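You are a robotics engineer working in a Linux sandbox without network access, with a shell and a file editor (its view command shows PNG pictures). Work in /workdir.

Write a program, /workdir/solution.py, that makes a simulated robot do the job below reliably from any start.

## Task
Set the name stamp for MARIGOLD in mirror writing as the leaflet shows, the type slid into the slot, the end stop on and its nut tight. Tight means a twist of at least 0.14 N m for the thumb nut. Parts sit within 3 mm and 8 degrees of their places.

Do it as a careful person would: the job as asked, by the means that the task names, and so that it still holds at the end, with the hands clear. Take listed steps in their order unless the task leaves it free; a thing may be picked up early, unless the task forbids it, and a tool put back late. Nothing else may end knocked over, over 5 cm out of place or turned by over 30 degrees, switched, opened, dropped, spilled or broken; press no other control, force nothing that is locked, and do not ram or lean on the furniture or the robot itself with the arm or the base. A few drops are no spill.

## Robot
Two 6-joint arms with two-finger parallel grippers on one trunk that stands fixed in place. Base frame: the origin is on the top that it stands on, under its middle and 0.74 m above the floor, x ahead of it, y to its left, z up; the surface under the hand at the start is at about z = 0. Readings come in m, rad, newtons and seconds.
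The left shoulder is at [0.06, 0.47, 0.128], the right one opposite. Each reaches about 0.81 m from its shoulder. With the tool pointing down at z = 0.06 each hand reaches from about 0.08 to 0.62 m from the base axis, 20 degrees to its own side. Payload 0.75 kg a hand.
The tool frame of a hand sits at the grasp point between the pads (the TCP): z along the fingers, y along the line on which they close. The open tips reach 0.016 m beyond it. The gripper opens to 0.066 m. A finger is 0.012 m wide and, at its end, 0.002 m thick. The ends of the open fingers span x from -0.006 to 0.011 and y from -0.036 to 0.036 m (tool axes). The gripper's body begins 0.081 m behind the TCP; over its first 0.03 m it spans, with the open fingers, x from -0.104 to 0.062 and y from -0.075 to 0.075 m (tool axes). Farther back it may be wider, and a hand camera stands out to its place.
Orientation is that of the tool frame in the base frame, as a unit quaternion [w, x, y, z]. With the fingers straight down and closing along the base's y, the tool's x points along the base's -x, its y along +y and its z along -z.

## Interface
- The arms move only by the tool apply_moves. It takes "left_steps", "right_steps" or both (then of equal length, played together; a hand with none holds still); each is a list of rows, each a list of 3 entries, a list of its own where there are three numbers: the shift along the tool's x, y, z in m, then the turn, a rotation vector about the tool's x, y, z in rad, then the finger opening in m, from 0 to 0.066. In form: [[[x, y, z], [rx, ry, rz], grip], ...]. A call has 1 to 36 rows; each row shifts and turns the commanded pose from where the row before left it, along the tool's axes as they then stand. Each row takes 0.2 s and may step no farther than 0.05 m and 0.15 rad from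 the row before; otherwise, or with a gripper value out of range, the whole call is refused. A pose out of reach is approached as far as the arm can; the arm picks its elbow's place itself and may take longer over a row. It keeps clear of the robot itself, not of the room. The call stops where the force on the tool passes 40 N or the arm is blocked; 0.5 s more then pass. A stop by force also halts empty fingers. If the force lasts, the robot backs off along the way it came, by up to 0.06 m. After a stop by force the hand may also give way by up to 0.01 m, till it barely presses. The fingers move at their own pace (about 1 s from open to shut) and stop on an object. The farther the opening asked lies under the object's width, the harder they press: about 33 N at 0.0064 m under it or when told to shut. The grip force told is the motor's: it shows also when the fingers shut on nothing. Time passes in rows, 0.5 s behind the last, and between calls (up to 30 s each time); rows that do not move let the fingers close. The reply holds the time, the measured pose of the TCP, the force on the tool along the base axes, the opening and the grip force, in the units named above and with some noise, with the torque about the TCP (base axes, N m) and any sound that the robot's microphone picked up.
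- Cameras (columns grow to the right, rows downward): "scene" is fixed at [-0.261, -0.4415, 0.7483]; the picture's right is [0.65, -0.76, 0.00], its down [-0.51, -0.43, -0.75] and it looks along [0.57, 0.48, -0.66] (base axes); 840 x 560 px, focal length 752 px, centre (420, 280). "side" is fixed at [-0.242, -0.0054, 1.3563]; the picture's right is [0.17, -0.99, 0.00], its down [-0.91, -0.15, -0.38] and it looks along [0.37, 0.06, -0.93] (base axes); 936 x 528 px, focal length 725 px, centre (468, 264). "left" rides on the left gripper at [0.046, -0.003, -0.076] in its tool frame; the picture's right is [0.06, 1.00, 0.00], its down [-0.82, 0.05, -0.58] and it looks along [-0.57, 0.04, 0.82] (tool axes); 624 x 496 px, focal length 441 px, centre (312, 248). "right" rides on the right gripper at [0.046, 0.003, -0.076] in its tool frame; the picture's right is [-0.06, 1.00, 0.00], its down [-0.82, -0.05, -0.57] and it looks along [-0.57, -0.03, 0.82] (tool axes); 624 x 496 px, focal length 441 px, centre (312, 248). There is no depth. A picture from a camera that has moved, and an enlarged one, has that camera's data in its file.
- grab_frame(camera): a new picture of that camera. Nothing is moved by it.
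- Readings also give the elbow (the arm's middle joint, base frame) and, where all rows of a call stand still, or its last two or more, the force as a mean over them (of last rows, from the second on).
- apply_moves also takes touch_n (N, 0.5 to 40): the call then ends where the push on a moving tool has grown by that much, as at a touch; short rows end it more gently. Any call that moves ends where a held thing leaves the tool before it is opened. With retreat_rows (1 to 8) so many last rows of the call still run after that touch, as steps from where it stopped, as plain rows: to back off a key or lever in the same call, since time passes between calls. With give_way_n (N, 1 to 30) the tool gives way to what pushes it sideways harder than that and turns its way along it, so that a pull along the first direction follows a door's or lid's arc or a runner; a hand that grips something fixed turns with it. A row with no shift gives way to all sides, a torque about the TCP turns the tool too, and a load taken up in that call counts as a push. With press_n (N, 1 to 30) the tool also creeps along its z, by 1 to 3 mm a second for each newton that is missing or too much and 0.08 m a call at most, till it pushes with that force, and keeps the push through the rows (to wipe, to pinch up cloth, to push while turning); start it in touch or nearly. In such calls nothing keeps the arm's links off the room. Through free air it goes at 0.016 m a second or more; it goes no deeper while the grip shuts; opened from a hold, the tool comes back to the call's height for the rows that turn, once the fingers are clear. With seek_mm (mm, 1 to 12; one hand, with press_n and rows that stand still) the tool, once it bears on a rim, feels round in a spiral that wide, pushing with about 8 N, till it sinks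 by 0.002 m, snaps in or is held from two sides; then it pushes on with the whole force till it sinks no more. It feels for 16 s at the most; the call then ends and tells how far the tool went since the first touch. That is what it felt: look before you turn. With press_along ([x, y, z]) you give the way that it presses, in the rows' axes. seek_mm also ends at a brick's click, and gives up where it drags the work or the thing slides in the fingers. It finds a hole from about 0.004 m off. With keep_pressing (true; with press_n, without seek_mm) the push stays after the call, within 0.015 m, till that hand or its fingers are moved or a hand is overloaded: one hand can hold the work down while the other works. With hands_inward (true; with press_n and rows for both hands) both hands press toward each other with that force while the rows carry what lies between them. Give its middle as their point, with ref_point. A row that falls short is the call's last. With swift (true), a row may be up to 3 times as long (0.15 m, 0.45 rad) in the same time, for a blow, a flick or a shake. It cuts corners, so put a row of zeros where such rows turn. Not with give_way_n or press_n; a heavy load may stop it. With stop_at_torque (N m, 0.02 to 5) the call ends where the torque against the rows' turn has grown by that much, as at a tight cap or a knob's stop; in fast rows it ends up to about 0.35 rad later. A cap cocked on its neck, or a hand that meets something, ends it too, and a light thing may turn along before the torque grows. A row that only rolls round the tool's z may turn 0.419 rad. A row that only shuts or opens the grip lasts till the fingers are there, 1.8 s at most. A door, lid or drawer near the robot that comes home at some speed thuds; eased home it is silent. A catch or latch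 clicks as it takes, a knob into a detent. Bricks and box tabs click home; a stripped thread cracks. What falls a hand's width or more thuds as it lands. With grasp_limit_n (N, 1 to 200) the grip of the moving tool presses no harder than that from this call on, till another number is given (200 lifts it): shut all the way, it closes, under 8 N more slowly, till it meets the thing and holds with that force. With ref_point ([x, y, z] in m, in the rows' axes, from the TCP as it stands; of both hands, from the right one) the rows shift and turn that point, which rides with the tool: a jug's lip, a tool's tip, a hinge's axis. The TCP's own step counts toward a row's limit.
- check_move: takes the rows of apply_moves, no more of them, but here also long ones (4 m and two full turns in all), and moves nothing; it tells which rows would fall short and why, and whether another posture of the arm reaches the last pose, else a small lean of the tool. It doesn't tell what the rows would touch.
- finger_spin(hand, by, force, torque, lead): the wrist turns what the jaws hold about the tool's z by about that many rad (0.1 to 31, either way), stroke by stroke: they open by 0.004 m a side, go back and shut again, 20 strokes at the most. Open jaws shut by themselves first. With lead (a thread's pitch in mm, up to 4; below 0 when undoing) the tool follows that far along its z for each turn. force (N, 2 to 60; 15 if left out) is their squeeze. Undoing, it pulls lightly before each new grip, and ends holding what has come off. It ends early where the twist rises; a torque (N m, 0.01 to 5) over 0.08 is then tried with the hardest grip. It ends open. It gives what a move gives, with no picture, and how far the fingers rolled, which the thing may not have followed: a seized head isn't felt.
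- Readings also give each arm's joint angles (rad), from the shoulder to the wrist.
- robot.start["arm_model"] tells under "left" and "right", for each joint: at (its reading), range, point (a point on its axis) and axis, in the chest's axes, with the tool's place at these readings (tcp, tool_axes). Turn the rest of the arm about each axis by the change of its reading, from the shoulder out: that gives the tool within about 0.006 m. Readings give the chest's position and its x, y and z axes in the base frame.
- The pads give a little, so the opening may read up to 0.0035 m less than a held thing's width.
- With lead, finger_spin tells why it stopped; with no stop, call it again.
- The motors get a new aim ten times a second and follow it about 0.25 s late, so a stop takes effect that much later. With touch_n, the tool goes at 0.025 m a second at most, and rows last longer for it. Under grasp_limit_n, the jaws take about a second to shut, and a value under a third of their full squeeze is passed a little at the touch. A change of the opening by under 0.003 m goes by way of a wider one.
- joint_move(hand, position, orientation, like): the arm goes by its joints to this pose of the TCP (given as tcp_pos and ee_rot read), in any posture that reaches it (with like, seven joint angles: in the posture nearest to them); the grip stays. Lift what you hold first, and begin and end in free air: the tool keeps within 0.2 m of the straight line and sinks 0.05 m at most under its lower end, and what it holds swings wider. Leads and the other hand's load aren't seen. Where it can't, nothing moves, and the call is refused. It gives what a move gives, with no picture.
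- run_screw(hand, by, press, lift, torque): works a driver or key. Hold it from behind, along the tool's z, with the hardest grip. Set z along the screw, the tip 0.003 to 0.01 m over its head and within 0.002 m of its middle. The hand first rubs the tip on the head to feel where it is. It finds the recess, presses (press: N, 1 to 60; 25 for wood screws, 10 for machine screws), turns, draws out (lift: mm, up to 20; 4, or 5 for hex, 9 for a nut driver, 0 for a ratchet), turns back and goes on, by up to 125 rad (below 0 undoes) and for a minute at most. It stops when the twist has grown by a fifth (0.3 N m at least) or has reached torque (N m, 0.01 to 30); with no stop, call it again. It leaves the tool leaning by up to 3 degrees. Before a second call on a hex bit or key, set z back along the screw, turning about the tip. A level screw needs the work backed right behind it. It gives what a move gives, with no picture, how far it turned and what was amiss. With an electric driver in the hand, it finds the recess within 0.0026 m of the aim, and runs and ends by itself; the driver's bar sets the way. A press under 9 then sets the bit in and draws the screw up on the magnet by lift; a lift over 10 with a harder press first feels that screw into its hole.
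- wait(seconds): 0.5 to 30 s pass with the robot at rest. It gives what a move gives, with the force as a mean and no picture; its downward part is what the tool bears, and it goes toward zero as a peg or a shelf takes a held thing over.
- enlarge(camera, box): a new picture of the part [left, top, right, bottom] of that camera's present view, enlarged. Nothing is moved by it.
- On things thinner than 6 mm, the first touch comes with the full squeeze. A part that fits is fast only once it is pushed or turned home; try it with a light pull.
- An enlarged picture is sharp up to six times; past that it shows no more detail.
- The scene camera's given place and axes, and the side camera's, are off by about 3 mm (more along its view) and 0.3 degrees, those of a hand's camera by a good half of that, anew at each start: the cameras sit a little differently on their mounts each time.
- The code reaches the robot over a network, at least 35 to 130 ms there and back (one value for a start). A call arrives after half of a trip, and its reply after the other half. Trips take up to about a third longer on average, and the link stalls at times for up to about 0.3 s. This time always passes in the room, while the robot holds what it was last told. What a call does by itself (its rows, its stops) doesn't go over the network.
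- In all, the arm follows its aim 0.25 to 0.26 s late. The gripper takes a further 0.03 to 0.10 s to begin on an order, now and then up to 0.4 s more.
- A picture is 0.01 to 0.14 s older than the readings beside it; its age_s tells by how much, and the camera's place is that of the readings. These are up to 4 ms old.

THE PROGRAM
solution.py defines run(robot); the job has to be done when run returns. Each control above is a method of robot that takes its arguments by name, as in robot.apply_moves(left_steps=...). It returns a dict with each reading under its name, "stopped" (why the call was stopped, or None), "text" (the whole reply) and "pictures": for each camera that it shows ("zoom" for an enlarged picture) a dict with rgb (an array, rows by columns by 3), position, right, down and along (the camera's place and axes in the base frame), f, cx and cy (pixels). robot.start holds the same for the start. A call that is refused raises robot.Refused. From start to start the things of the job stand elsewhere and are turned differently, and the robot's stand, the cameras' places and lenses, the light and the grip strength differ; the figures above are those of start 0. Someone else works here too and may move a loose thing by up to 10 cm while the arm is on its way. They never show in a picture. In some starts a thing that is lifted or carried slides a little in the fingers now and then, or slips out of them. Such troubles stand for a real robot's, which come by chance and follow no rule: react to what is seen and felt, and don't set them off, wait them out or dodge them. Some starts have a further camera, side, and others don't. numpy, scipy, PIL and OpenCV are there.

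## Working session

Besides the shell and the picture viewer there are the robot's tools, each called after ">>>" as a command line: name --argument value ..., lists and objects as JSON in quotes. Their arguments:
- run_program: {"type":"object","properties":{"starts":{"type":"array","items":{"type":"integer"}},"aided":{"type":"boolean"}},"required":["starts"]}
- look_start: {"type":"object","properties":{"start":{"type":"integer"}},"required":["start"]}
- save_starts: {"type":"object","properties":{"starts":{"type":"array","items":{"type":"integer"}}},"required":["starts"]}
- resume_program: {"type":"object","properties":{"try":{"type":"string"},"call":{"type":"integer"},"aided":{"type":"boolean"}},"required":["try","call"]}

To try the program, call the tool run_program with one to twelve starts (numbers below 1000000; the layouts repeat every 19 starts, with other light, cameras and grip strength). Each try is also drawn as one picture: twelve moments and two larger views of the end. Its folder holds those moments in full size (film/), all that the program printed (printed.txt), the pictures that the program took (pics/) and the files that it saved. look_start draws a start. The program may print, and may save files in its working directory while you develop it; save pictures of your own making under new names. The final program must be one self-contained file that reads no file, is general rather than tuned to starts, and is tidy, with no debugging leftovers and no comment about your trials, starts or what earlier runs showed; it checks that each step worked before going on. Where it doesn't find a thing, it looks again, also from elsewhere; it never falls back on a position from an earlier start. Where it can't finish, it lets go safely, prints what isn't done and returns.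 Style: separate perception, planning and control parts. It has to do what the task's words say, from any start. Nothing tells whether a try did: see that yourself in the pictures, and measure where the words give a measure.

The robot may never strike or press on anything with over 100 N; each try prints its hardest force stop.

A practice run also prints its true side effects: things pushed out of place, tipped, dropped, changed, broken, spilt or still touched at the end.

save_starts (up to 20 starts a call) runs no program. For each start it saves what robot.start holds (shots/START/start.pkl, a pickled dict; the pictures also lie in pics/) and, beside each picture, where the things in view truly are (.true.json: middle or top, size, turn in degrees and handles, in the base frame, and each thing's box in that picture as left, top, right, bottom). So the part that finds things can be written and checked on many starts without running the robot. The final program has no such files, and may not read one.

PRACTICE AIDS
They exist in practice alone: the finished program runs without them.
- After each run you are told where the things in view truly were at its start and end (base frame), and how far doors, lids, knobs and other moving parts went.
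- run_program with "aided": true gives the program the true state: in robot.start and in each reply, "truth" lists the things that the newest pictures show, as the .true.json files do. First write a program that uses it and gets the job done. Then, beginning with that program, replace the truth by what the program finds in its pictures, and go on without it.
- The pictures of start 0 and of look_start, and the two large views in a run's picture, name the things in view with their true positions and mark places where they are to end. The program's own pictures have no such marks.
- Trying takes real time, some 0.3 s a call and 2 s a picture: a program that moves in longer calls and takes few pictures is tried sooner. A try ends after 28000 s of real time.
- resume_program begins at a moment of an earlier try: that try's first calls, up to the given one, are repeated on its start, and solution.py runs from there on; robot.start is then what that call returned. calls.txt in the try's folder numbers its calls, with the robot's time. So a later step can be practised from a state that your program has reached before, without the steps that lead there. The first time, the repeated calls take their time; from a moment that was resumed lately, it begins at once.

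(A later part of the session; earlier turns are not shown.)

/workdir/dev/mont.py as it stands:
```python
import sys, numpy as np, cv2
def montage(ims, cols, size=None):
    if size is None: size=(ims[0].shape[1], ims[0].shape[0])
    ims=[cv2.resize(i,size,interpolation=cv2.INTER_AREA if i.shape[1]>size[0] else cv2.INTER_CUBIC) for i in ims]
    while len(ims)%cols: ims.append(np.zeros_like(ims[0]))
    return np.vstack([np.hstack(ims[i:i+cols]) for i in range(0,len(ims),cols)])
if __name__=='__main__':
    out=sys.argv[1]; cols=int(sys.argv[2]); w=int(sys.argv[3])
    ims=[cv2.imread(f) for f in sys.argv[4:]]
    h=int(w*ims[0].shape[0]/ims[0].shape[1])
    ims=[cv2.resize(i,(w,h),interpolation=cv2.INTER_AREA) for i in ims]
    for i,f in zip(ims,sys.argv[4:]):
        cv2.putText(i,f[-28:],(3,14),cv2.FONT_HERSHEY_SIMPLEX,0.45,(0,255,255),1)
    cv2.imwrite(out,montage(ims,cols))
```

View /workdir/tmp/a.png

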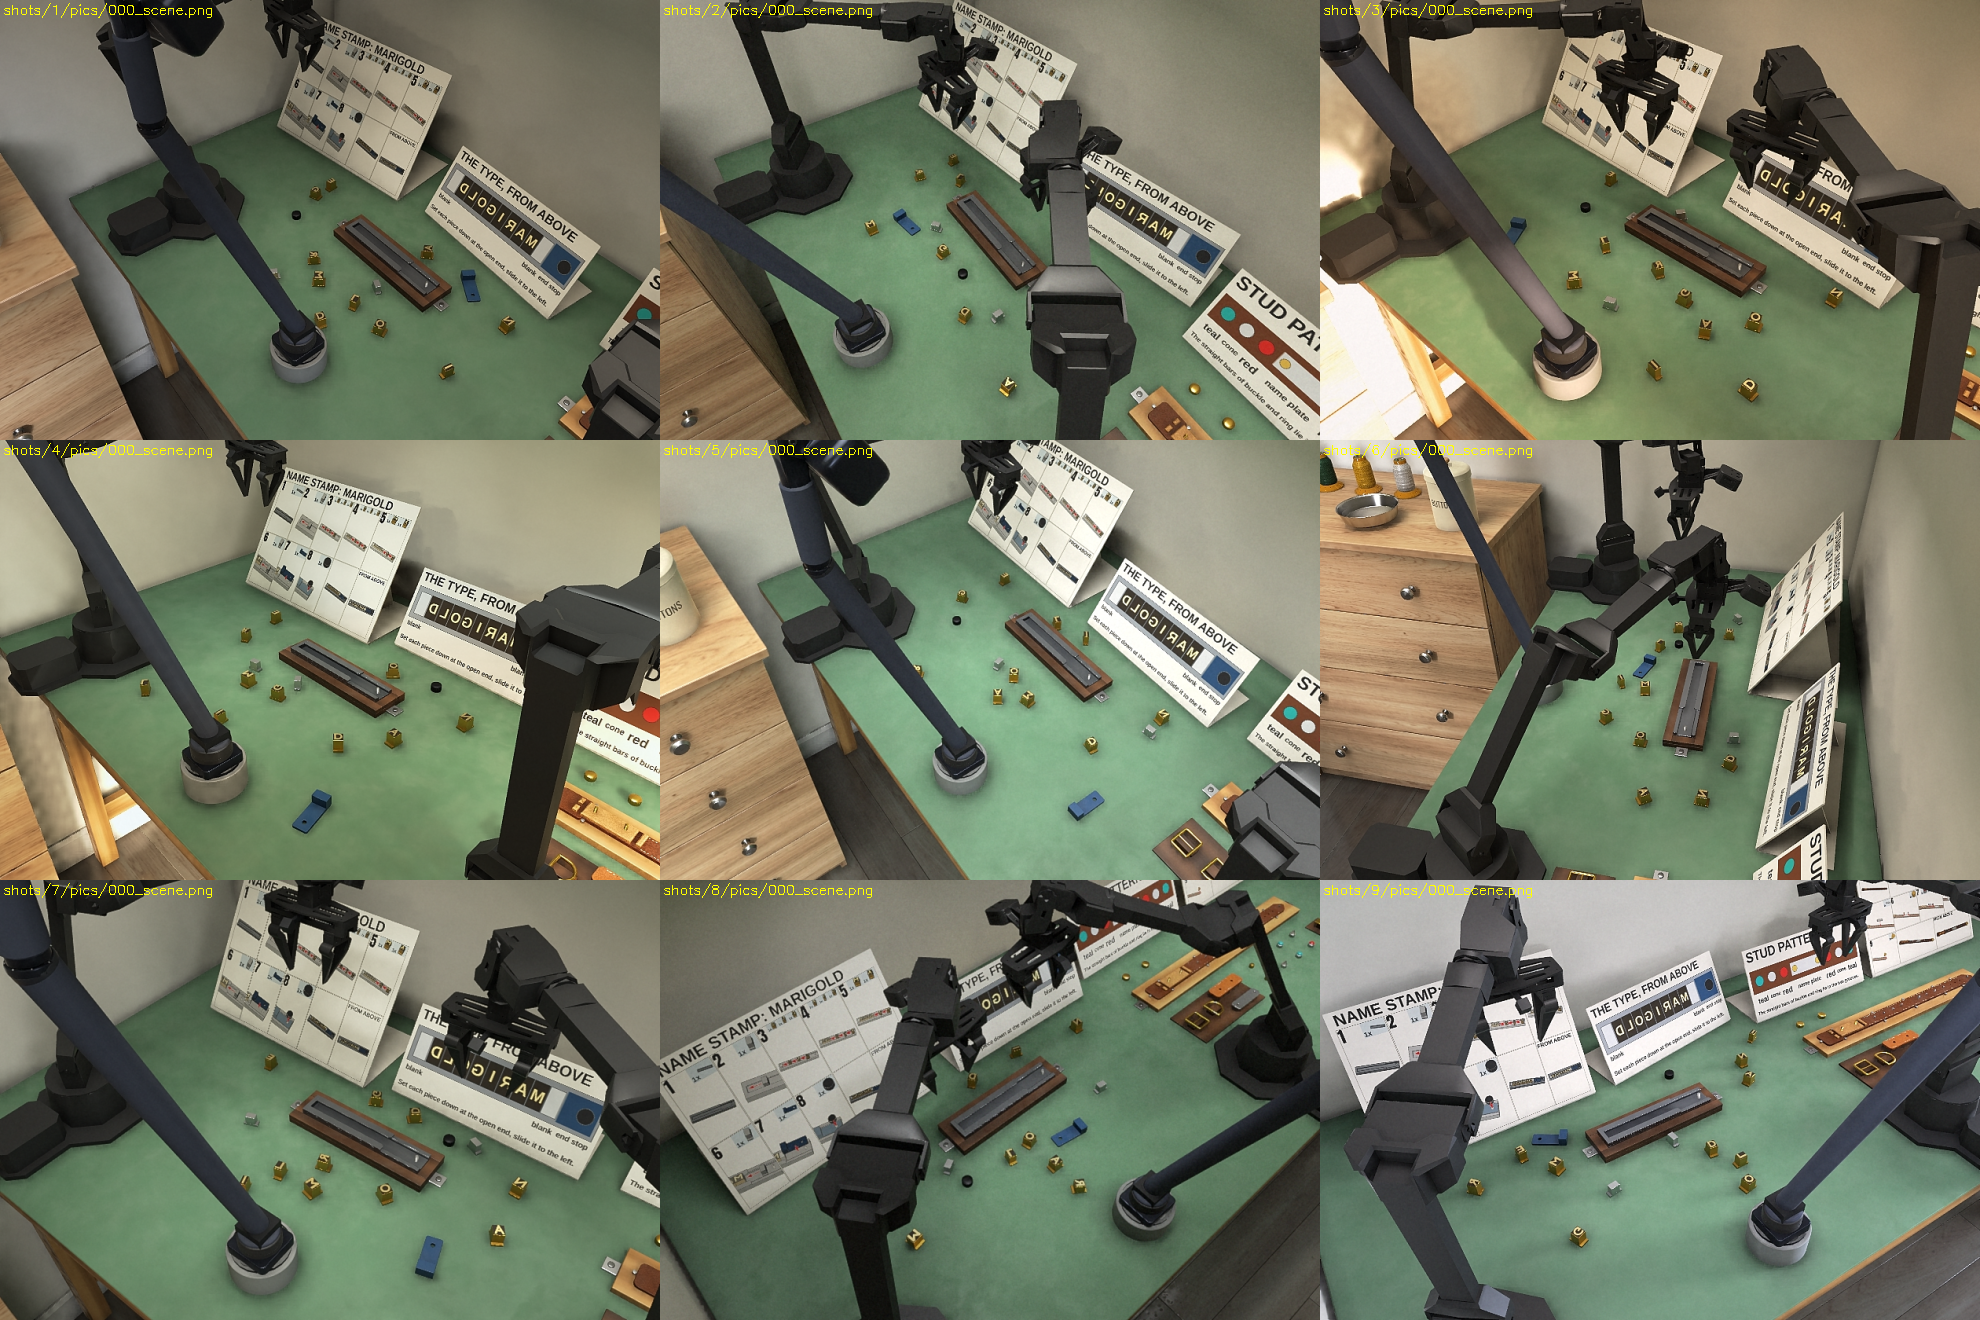

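```bash
cd /workdir; cat > solution.py <<'EOF'
import numpy as np, json
from PIL import Image
def proj(p, X):
    d=np.array(X)-p['position']; z=d@p['along']
    return np.array([p['cx']+p['f']*(d@p['right'])/z, p['cy']+p['f']*(d@p['down'])/z])
def run(robot):
    s=robot.start
    print(s.keys())
    print(s.get('truth'))
    def z(cam,box,name):
        r=robot.enlarge(camera=cam,box=[int(b) for b in box])
        p=r['pictures']['zoom']
        print(name,p['rgb'].shape,{k:v for k,v in p.items() if k!='rgb'}, r.get('t'))
        print(r['text'])
        Image.fromarray(p['rgb']).save(name+'.png')
    z('scene',[350,10,470,130],'leaf1')
    z('scene',[440,40,580,160],'leaf2')
    z('scene',[340,100,470,220],'leaf3')
    z('scene',[420,130,560,260],'leaf4')
    z('scene',[530,170,780,410],'card')
    z('scene',[410,260,590,410],'holder')
    z('scene',[490,320,580,400],'holder2')
    z('scene',[410,260,500,340],'holder3')
    z('scene',[380,310,510,440],'pieces')
    z('scene',[560,320,680,440],'pieces2')
EOF
```

```text
(no output)
```

>>> run_program --starts '[1]' --aided true

```text
start 1: the program ran to its end; ended at 4 s after 10 calls; force stops 0; side effects: none; picture: runs/002_start1/film.png
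truly, at the start (base frame, m): blank spacer middle [0.075, 0.187, 0.011], turned 60.0 degrees; letter d type middle [0.078, 0.037, 0.013], turned 163.0 degrees; letter l type middle [0.154, 0.028, 0.013], turned 112.0 degrees; letter o type middle [0.151, -0.046, 0.013], turned 22.0 degrees; letter g type middle [0.293, 0.329, 0.013], turned 17.0 degrees; letter i type middle [0.181, -0.188, 0.013], turned 77.0 degrees; letter r type middle [0.165, 0.17, 0.013], turned -124.0 degrees; letter a type middle [0.359, 0.034, 0.013], turned 41.0 degrees; letter m type middle [0.137, 0.118, 0.013], turned -132.0 degrees; blank spacer middle [0.215, 0.032, 0.011], turned -24.0 degrees; end stop middle [0.362, -0.082, 0.01], turned -126.0 degrees; thumb nut middle [0.218, 0.302, 0.007], turned -7.0 degrees; pattern card middle [0.504, -0.5, 0.076], turned -90.0 degrees; knurled nut middle [0.38, -0.47, 0.005], turned -90.0 degrees; knurled nut middle [0.38, -0.4, 0.005], turned -90.0 degrees; collar strap middle [0.295, -0.652, 0.022], turned -90.0 degrees
truly, at the end (base frame, m): blank spacer middle [0.075, 0.187, 0.011], turned 60.0 degrees; letter d type middle [0.078, 0.037, 0.013], turned 163.0 degrees; letter l type middle [0.154, 0.028, 0.013], turned 112.0 degrees; letter o type middle [0.151, -0.046, 0.013], turned 22.0 degrees; letter g type middle [0.293, 0.329, 0.013], turned 17.0 degrees; letter i type middle [0.181, -0.188, 0.013], turned 77.0 degrees; letter r type middle [0.165, 0.17, 0.013], turned -124.0 degrees; letter a type middle [0.359, 0.034, 0.013], turned 41.0 degrees; letter m type middle [0.137, 0.118, 0.013], turned -132.0 degrees; blank spacer middle [0.215, 0.032, 0.011], turned -24.0 degrees; end stop middle [0.362, -0.082, 0.01], turned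 -126.0 degrees; thumb nut middle [0.218, 0.302, 0.007], turned -7.0 degrees; pattern card middle [0.504, -0.5, 0.076], turned -90.0 degrees; knurled nut middle [0.38, -0.47, 0.005], turned -90.0 degrees; knurled nut middle [0.38, -0.4, 0.005], turned -90.0 degrees; collar strap middle [0.295, -0.652, 0.022], turned -90.0 degrees
nd cy of its own
leaf3 (560, 840, 3) {'position': array([-0.3419, -0.5196,  0.9235]), 'right': array([ 0.7772, -0.6293,  0.    ]), 'down': array([-0.4287, -0.5295, -0.732 ]), 'along': array([ 0.4606,  0.5689, -0.6813]), 'f': 3590.0, 'cx': 490.0, 'cy': 840.0, 'age_s': 0.054} None
4.67 times; it has an f, cx and cy of its own
leaf4 (560, 840, 3) {'position': array([-0.3419, -0.5196,  0.9235]), 'right': array([ 0.7772, -0.6293,  0.    ]), 'down': array([-0.4287, -0.5295, -0.732 ]), 'along': array([ 0.4606,  0.5689, -0.6813]), 'f': 3313.9, 'cx': 118.5, 'cy': 646.2, 'age_s': 0.06} None
4.31 times; it has an f, cx and cy of its own
card (560, 840, 3) {'position': array([-0.3419, -0.5196,  0.9235]), 'right': array([ 0.7772, -0.6293,  0.    ]), 'down': array([-0.4287, -0.5295, -0.732 ]), 'along': array([ 0.4606,  0.5689, -0.6813]), 'f': 1795.0, 'cx': -128.3, 'cy': 256.7, 'age_s': 0.086} None
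2.33 times; it has an f, cx and cy of its own
holder (560, 840, 3) {'position': array([-0.3419, -0.5196,  0.9235]), 'right': array([ 0.7772, -0.6293,  0.    ]), 'down': array([-0.4287, -0.5295, -0.732 ]), 'along': array([ 0.4606,  0.5689, -0.6813]), 'f': 2872.0, 'cx': 121.3, 'cy': 74.7, 'age_s': 0.036} None
3.73 times; it has an f, cx and cy of its own
holder2 (560, 840, 3) {'position': array([-0.3419, -0.5196,  0.9235]), 'right': array([ 0.7772, -0.6293,  0.    ]), 'down': array([-0.4287, -0.5295, -0.732 ]), 'along': array([ 0.4606,  0.5689, -0.6813]), 'f': 5385.1, 'cx': -385.0, 'cy': -280.0, 'age_s': 0.082} None
7.00 times; it has an f, cx and cy of its own
holder3 (560, 840, 3) {'position': array([-0.3419, -0.5196,  0.9235]), 'right': array([ 0.7772, -0.6293,  0.    ]), 'down': array([-0.4287, -0.5295, -0.732 ]), 'along': array([ 0.4606,  0.5689, -0.6813]), 'f': 5385.1, 'cx': 175.0, 'cy': 140.0, 'age_s': 0.082} None
7.00 times; it has an f, cx and cy of its own
pieces (560, 840, 3) {'position': array([-0.3419, -0.5196,  0.9235]), 'right': array([ 0.7772, -0.6293,  0.    ]), 'down': array([-0.4287, -0.5295, -0.732 ]), 'along': array([ 0.4606,  0.5689, -0.6813]), 'f': 3313.9, 'cx': 312.3, 'cy': -129.2, 'age_s': 0.035} None
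4.31 times; it has an f, cx and cy of its own
pieces2 (560, 840, 3) {'position': array([-0.3419, -0.5196,  0.9235]), 'right': array([ 0.7772, -0.6293,  0.    ]), 'down': array([-0.4287, -0.5295, -0.732 ]), 'along': array([ 0.4606,  0.5689, -0.6813]), 'f': 3590.0, 'cx': -513.3, 'cy': -186.7, 'age_s': 0.071} None
4.67 times; it has an f, cx and cy of its own
```

```bash
cd /workdir; ls -R runs/002_start1 | head -50; head -c 1500 runs/002_start1/printed.txt; cat runs/002_start1/calls.txt; cd runs/002_start1; python3 /workdir/dev/mont.py /workdir/tmp/a.png 2 840 leaf1.png leaf2.png leaf3.png leaf4.png; python3 /workdir/dev/mont.py /workdir/tmp/b.png 2 840 card.png holder.png holder2.png holder3.png pieces.png pieces2.png
```

```text
runs/002_start1:
calls.txt
card.png
film
film.png
holder.png
holder2.png
holder3.png
leaf1.png
leaf2.png
leaf3.png
leaf4.png
pics
pieces.png
pieces2.png
printed.txt
solution.py

runs/002_start1/film:
00_0s.png
01_0s.png
02_0s.png
03_0s.png
04_0s.png
05_0s.png
06_4s.png
07_4s.png
08_4s.png
09_4s.png
10_4s.png
11_4s.png

runs/002_start1/pics:
000_left.json
000_left.png
000_right.json
000_right.png
000_scene.json
000_scene.png
000_side.json
000_side.png
001_zoom.json
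001_zoom.png
002_zoom.json
002_zoom.png
003_zoom.json
003_zoom.png
004_zoom.json
004_zoom.png
005_zoom.json
dict_keys(['stopped', 'text', 't', 'left_tcp_pos', 'left_ee_rot', 'left_wrist_force', 'left_moment', 'left_opening', 'left_gripper_force', 'left_joint angles', 'left_elbow', 'right_tcp_pos', 'right_ee_rot', 'right_wrist_force', 'right_moment', 'right_opening', 'right_gripper_force', 'right_joint angles', 'right_elbow', 'chest position', 'chest axes', 'truth', 'pictures', 'arm_model'])
[{'name': 'blank spacer', 'centre': [0.075, 0.187, 0.011], 'size': [0.012, 0.026, 0.021], 'yaw': 60.0, 'tilt': 0, 'foot_top_z': [0.0, 0.021]}, {'name': 'letter d type', 'centre': [0.078, 0.037, 0.013], 'size': [0.017, 0.026, 0.026], 'yaw': 163.0, 'tilt': 0, 'foot_top_z': [0.0, 0.026]}, {'name': 'letter l type', 'centre': [0.154, 0.028, 0.013], 'size': [0.014, 0.026, 0.026], 'yaw': 112.0, 'tilt': 0, 'foot_top_z': [0.0, 0.026]}, {'name': 'letter o type', 'centre': [0.151, -0.046, 0.013], 'size': [0.019, 0.026, 0.026], 'yaw': 22.0, 'tilt': 0, 'foot_top_z': [0.0, 0.026]}, {'name': 'letter g type', 'centre': [0.293, 0.329, 0.013], 'size': [0.017, 0.026, 0.026], 'yaw': 17.0, 'tilt': 0, 'foot_top_z': [0.0, 0.026]}, {'name': 'letter i type', 'centre': [0.181, -0.188, 0.013], 'size': [0.011, 0.026, 0.026], 'yaw': 77.0, 'tilt': 0, 'foot_top_z': [0.0, 0.026]}, {'name': 'letter r type', 'centre': [0.165, 0.17, 0.013], 'size': [0.016, 0.026, 0.026], 'yaw': -124.0, 'tilt': 0, 'foot_top_z': [0.0, 0.026]}, {'name': 'letter a type', 'centre': [0.359, 0.034, 0.013], 'size': [0.018, 0.026, 0.026], 'yaw': 41.0, 'ti1 0.1 s enlarge
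2 0.5 s enlarge
3 0.9 s enlarge
4 1.2 s enlarge
5 1.6 s enlarge
6 1.9 s enlarge
7 2.3 s enlarge
8 2.7 s enlarge
9 3.1 s enlarge
10 3.5 s enlarge
```

View /workdir/tmp/a.png

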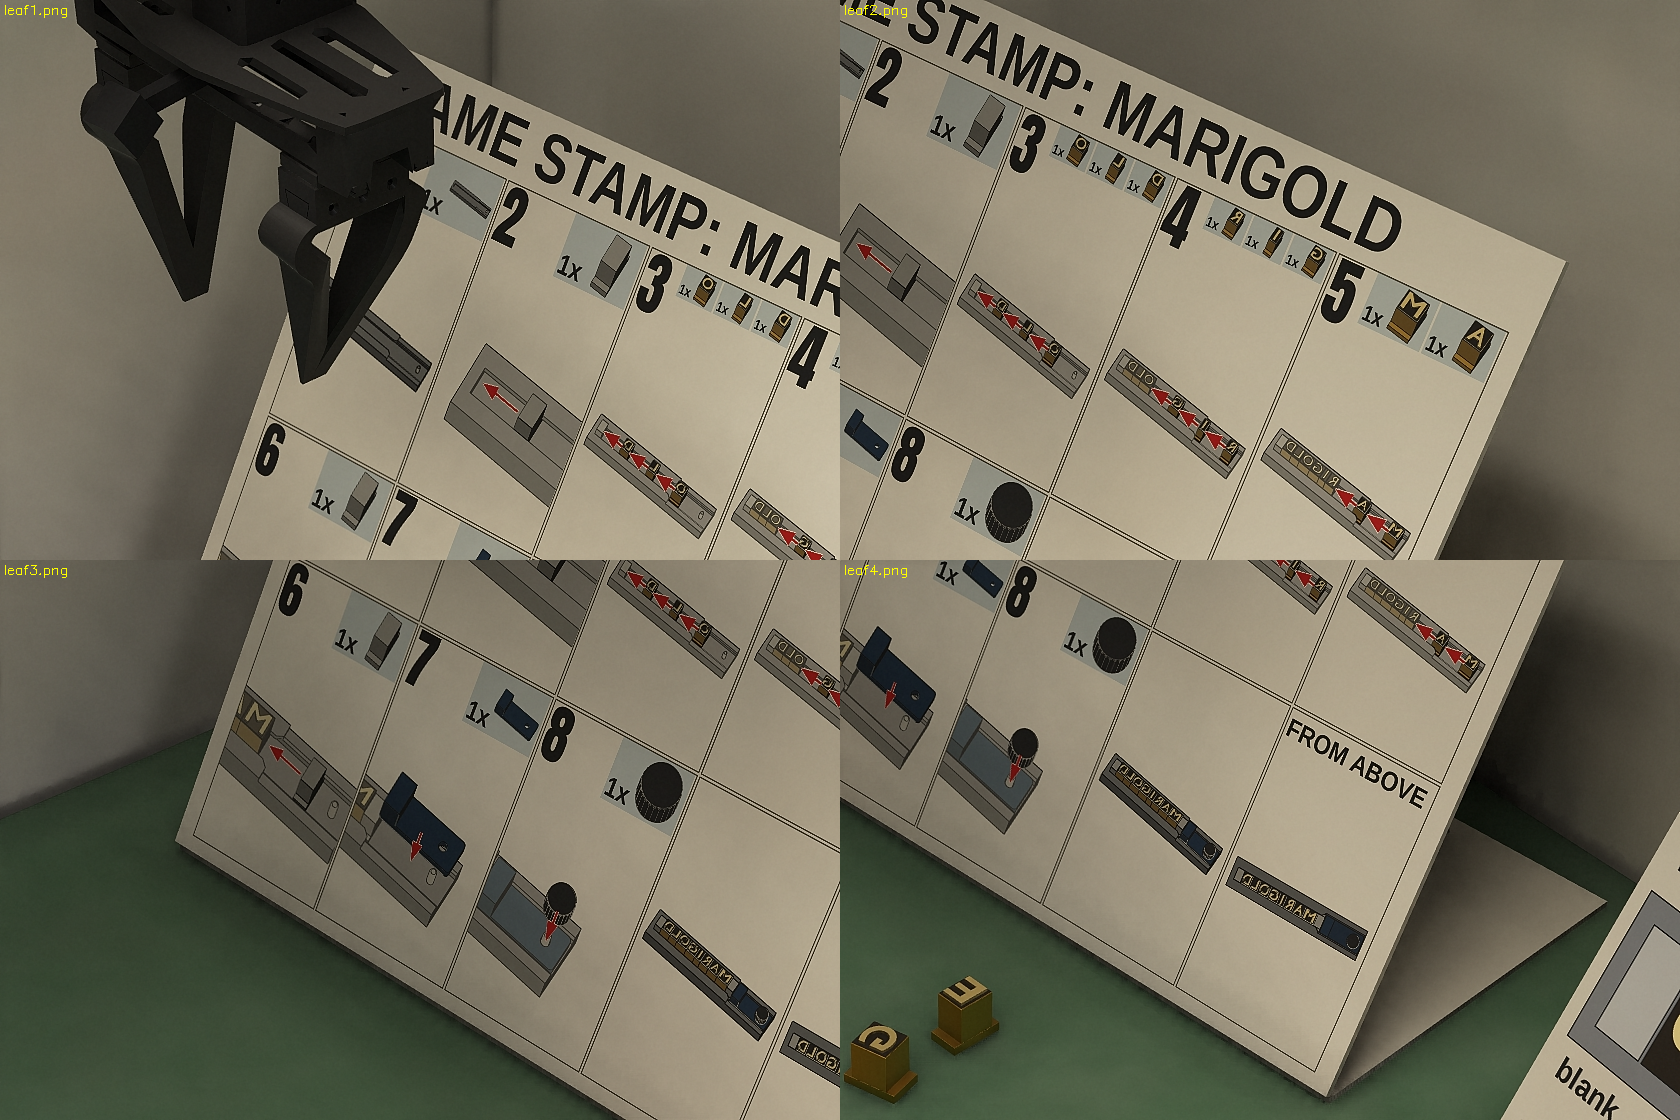

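View /workdir/tmp/b.png

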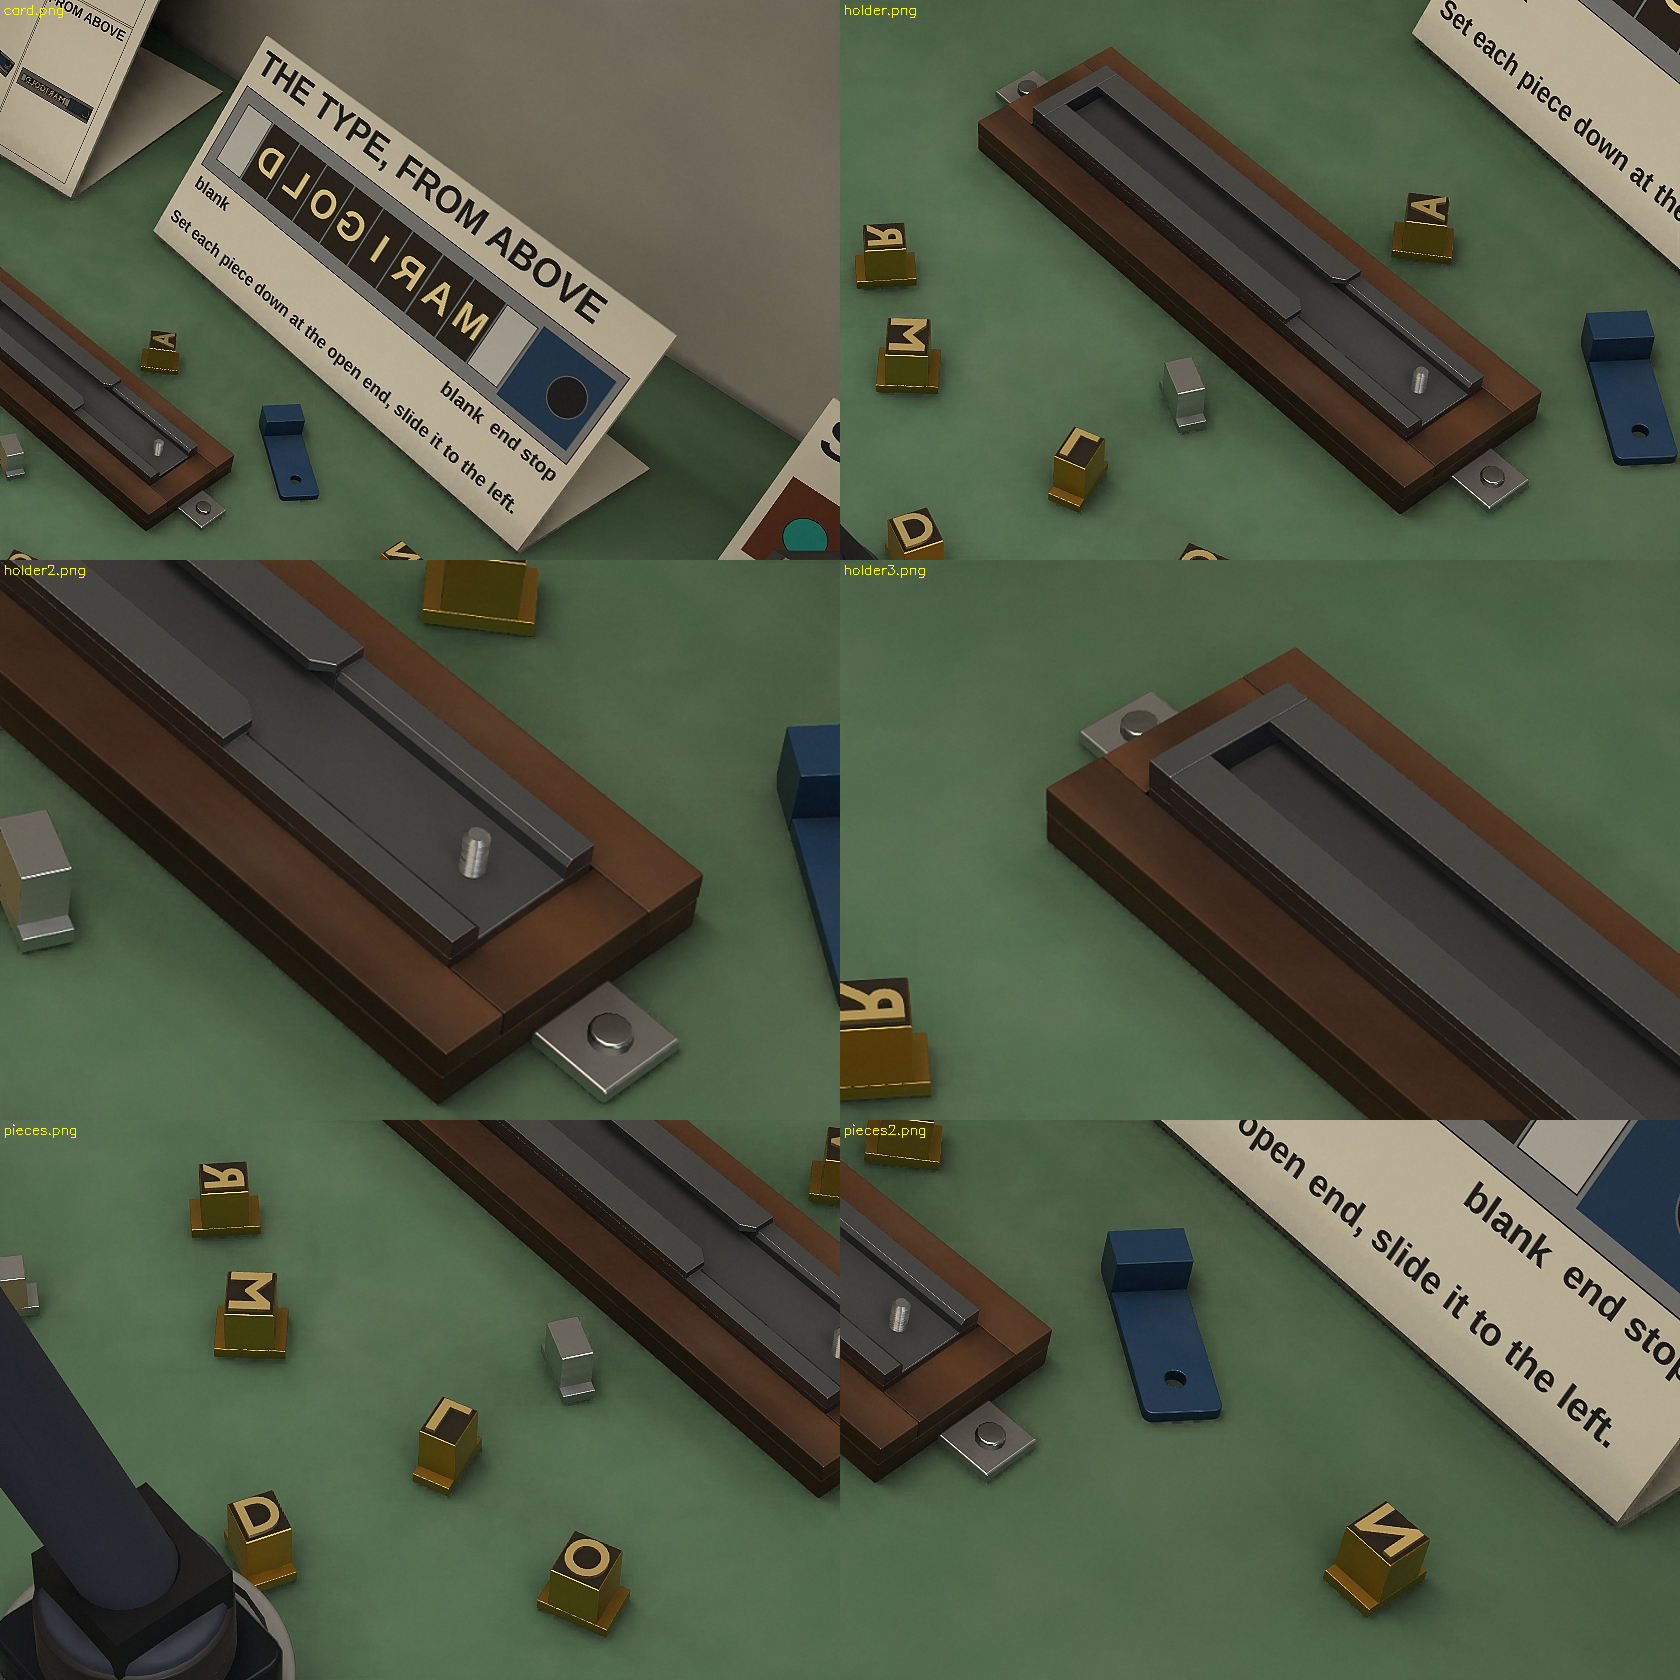

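```bash
cd /workdir; cat > dev/lib0.py <<'EOF'
import numpy as np, pickle, json
from scipy.spatial.transform import Rotation as Rot
from PIL import Image
def q2R(q): return Rot.from_quat([q[1],q[2],q[3],q[0]]).as_matrix()
def R2q(R):
    x,y,z,w=Rot.from_matrix(R).as_quat(); return [float(w),float(x),float(y),float(z)]
def rv(v): return Rot.from_rotvec(v).as_matrix()
def lg(R): return Rot.from_matrix(R).as_rotvec()
DOWN=np.diag([-1.,1,-1])
def ori(yaw,tilt=0,roll=0):
    return rv([0,0,np.radians(yaw)])@DOWN@rv([0,np.radians(tilt),0])@rv([np.radians(roll),0,0])
LOG=[]
class Arm:
    def __init__(s,robot,name):
        s.r=robot; s.n=name; s.last=robot.start
        s.p,s.R=s.read(); s.g=robot.start[name+'_opening']; s.g=min(s.g,0.066)
    def read(s): return np.array(s.last[s.n+'_tcp_pos']),q2R(s.last[s.n+'_ee_rot'])
    def rows(s,p,R,g,step=0.03,turn=0.12,hold=0,p0=None,R0=None):
        p0=s.p if p0 is None else p0; R0=s.R if R0 is None else R0
        w=lg(R0.T@R); n=int(max(1,np.ceil(np.linalg.norm(p-p0)/step),np.ceil(np.linalg.norm(w)/turn)))
        out=[];Rc=R0
        for i in range(n):
            out.append([[float(a) for a in Rc.T@((p-p0)/n)],[float(a) for a in w/n],g]); Rc=Rc@rv(w/n)
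        return out+[[[0,0,0],[0,0,0],g]]*hold
    def go(s,p,R=None,g=None,step=0.03,turn=0.12,hold=0,tag='',**kw):
        p=np.array(p,float); R=s.R if R is None else R; g=s.g if g is None else g
        rows=s.rows(p,R,g,step,turn,hold)
        for i in range(0,len(rows),36):
            s.last=s.r.apply_moves(**{s.n+'_steps':rows[i:i+36]},**kw)
            if s.last['stopped']: break
        s.p,s.R,s.g=p,R,g
        s.show(tag); return s.last
    def show(s,tag=''):
        pm,Rm=s.read(); L=s.last
        print(f"{tag} {s.n} t={L['t']:.1f} cmd={np.round(s.p*1000,1)} err={np.round((pm-s.p)*1000,1)} rot={np.round(np.degrees(lg(Rm@s.R.T)),1)} F={L[s.n+'_wrist_force']} M={L[s.n+'_moment']} op={L[s.n+'_opening']} gf={L[s.n+'_gripper_force']} q={L[s.n+'_joint angles']} {L['stopped'] or ''} pics={list(L.get('pictures',{}))}")
    def snap(s,tag,cam=None,box=None):
        cam=cam or s.n
        r=s.r.grab_frame(camera=cam) if box is None else s.r.enlarge(camera=cam,box=[int(b) for b in box])
        p=r['pictures'][cam if box is None else 'zoom']
        d=dict(p); d.update(tag=tag,cam=cam,reading={k:v for k,v in s.last.items() if k not in('pictures','arm_model')},truth=r.get('truth'))
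        pickle.dump(d,open(tag+'.pkl','wb')); Image.fromarray(p['rgb']).save(tag+'.png')
        return p
def proj(p,X):
    d=np.array(X)-p['position']; z=d@p['along']
    return np.array([p['cx']+p['f']*(d@p['right'])/z, p['cy']+p['f']*(d@p['down'])/z])
EOF
cat dev/lib0.py > solution.py; cat >> solution.py <<'EOF'
def run(robot):
    R=Arm(robot,'right'); L=Arm(robot,'left')
    L.go([0.25,0.35,0.22],tag='park'); print(L.last['text']); print(L.last.keys())
    R.go([0.30,-0.15,0.16],tag='a')
    for i in range(3): R.go(R.p,tag='same')
    r=R.snap('v0'); 
    R.go([0.335,-0.10,0.14],ori(90),tag='b'); R.snap('v1')
    R.go([0.335,-0.06,0.10],ori(90),tag='c'); R.snap('v2')
    for i in range(4): R.go(R.p+[0.001,0,0],tag='+x1')
    for i in range(4): R.go(R.p+[-0.001,0,0],tag='-x1')
    for i in range(4): R.go(R.p+[0,0.001,0],tag='+y1')
    for i in range(4): R.go(R.p+[0,-0.001,0],tag='-y1')
    for i in range(4): R.go(R.p+[0,0,0.001],tag='+z1')
    for i in range(4): R.go(R.p+[0,0,-0.001],tag='-z1')
    R.go([0.335,-0.06,0.07],ori(90),tag='d'); R.snap('v3')
    R.go([0.335,-0.03,0.14],ori(90,20),tag='e'); R.snap('v4')
    R.go([0.335,0.0,0.14],ori(90,-20),tag='f'); R.snap('v5')
    R.go([0.28,-0.03,0.16],ori(0,0),tag='g'); R.snap('v6')
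    R.go([0.30,-0.05,0.10],ori(0,0),tag='h'); R.snap('v7')
    R.go(R.p,g=0.02,tag='grip'); R.snap('v8')
    R.go(R.p,g=0.0,tag='grip'); R.snap('v9')
    print(robot.check_move(right_steps=R.rows(np.array([0.335,0.15,0.04]),ori(90),0.02,0.05,0.15)[:36])['text'])
    r=robot.joint_move(hand='right',position=[0.3,-0.2,0.15],orientation=R2q(ori(45))); print(r['text'])
    r=robot.wait(seconds=1); print(r['text'])
    print(robot.grab_frame(camera='scene')['text'])
EOF
```

```text
(no output)
```

>>> run_program --starts '[0]' --aided true

```text
start 0: the program ran to its end; ended at 49 s after 52 calls; force stops 0; side effects: none; picture: runs/003_start0/film.png
truly, at the start (base frame, m): blank spacer middle [0.176, -0.006, 0.011], turned -104.0 degrees; letter d type middle [0.152, -0.106, 0.013], turned -126.0 degrees; letter l type middle [0.251, 0.119, 0.013], turned -24.0 degrees; letter o type middle [0.259, -0.099, 0.013], turned 166.0 degrees; letter g type middle [0.136, 0.27, 0.013], turned -177.0 degrees; letter i type middle [0.231, -0.293, 0.013], turned 77.0 degrees; letter r type middle [0.49, 0.054, 0.013], turned -137.0 degrees; letter a type middle [0.225, 0.007, 0.013], turned -72.0 degrees; letter m type middle [0.262, 0.169, 0.013], turned 163.0 degrees; blank spacer middle [0.232, -0.196, 0.011], turned -49.0 degrees; end stop middle [0.106, 0.061, 0.01], turned 135.0 degrees; thumb nut middle [0.184, 0.145, 0.007], turned 27.0 degrees; letter n type middle [0.39, -0.24, 0.013], turned -94.0 degrees; type holder middle [0.335, 0.02, 0.021], turned -90.0 degrees; letter e type middle [0.39, 0.28, 0.013], turned -87.0 degrees; knurled nut middle [0.43, -0.45, 0.005], turned -90.0 degrees
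truly, at the end (base frame, m): blank spacer middle [0.176, -0.006, 0.011], turned -104.0 degrees; letter d type middle [0.152, -0.106, 0.013], turned -126.0 degrees; letter l type middle [0.251, 0.119, 0.013], turned -24.0 degrees; letter o type middle [0.259, -0.099, 0.013], turned 166.0 degrees; letter g type middle [0.136, 0.27, 0.013], turned -177.0 degrees; letter i type middle [0.231, -0.293, 0.013], turned 77.0 degrees; letter r type middle [0.49, 0.054, 0.013], turned -137.0 degrees; letter a type middle [0.225, 0.007, 0.013], turned -72.0 degrees; letter m type middle [0.262, 0.169, 0.013], turned 163.0 degrees; blank spacer middle [0.232, -0.196, 0.011], turned -49.0 degrees; end stop middle [0.106, 0.061, 0.01], turned 135.0 degrees; thumb nut middle [0.184, 0.145, 0.007], turned 27.0 degrees; letter n type middle [0.39, -0.24, 0.013], turned -94.0 degrees; type holder middle [0.335, 0.02, 0.021], turned -90.0 degrees; letter e type middle [0.39, 0.28, 0.013], turned -87.0 degrees; buckle middle [0.225, -0.448, 0.016], turned -90.0 degrees
65, 0.483, 0.0, 1.269, 0.222, 1.117, -0.677]  pics=[]
g right t=40.6 cmd=[280. -30. 160.] err=[ 1.2 -5.4 -5.4] rot=[ 1.1 -0.5 -0.2] F=[-3.8, -8.5, -2.8] M=[0.18, -0.05, -0.02] op=0.0659 gf=0.0 q=[1.1, 0.45, 0.0, 1.18, 0.002, 1.491, 1.103]  pics=[]
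h right t=42.2 cmd=[300. -50. 100.] err=[ 2.4 -2.2 -0.5] rot=[ 1.3 -0.6 -0.3] F=[0.3, 0.4, 3.4] M=[-0.2, 0.07, 0.02] op=0.0659 gf=0.0 q=[1.044, 0.461, 0.0, 1.349, 0.003, 1.307, 1.047]  pics=[]
grip right t=43.9 cmd=[300. -50. 100.] err=[ 2.6 -2.3 -2.3] rot=[ 1.4 -0.6 -0.2] F=[-0.4, 2.1, 3.1] M=[-0.19, 0.16, 0.02] op=0.0198 gf=0.1 q=[1.044, 0.463, 0.0, 1.354, 0.003, 1.3, 1.044]  pics=[]
grip right t=45.3 cmd=[300. -50. 100.] err=[ 1.8 -2.1 -2.8] rot=[ 1.4 -0.5 -0.2] F=[0.1, 0.9, 1.2] M=[-0.07, -0.01, 0.03] op=0.0 gf=25.7 q=[1.044, 0.463, 0.0, 1.354, 0.007, 1.3, 1.044]  pics=[]
right hand would fall short: row 7, 8, 9, 10, 11 (row 7: the arm is stretched; short by 0.014 m and 0.087 rad; no clear posture reaches the last pose from here)
t: 47.3
left_tcp_pos: [0.2464, 0.3498, 0.2191]
left_ee_rot: [-0.004, 0.003, 1.0, 0.001]
left_wrist_force: [0.7, 0.1, -0.2]
left_moment: [0.01, -0.03, 0.02]
left_opening: 0.0659
left_gripper_force: 0.1
left_joint angles: [0.569, -0.449, 0.0, 2.037, 0.005, 1.562, 0.564]
left_elbow: [-0.0039, 0.5112, 0.4242]
right_tcp_pos: [0.2999, -0.1988, 0.1406]
right_ee_rot: [-0.009, -0.382, 0.924, -0.005]
right_wrist_force: [4.8, 6.2, -0.8]
right_moment: [0.16, -0.04, -0.06]
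right_opening: 0.0
right_gripper_force: 26.3
right_joint angles: [0.846, 0.063, 0.0, 1.789, 0.0, 1.311, 0.063]
right_elbow: [0.1118, -0.4109, 0.4239]
chest position: [0.0002, 0.0, 0.128]
chest axes: [[1.0, 0.0, 0.0], [0.0, 1.0, 0.0], [0.0, 0.0, 1.0]]
t: 48.9
left_tcp_pos: [0.2463, 0.3498, 0.2192]
left_ee_rot: [-0.004, 0.003, 1.0, 0.001]
left_wrist_force: [0.1, 0.2, 0.7]
left_mean force: [0.97, -0.59, 0.0]
left_moment: [0.01, 0.02, 0.0]
left_opening: 0.0659
left_gripper_force: 0.1
left_joint angles: [0.569, -0.449, 0.0, 2.037, 0.005, 1.562, 0.564]
left_elbow: [-0.0039, 0.5112, 0.4242]
right_tcp_pos: [0.2997, -0.1991, 0.1405]
right_ee_rot: [-0.009, -0.382, 0.924, -0.005]
right_wrist_force: [5.1, 5.7, -0.8]
right_mean force: [5.13, 6.11, -0.6]
right_moment: [0.13, -0.07, -0.03]
right_opening: 0.0
right_gripper_force: 25.2
right_joint angles: [0.846, 0.063, 0.0, 1.791, 0.0, 1.311, 0.063]
right_elbow: [0.1118, -0.4109, 0.4239]
chest position: [0.0002, 0.0, 0.128]
chest axes: [[1.0, 0.0, 0.0], [0.0, 1.0, 0.0], [0.0, 0.0, 1.0]]
taken
```

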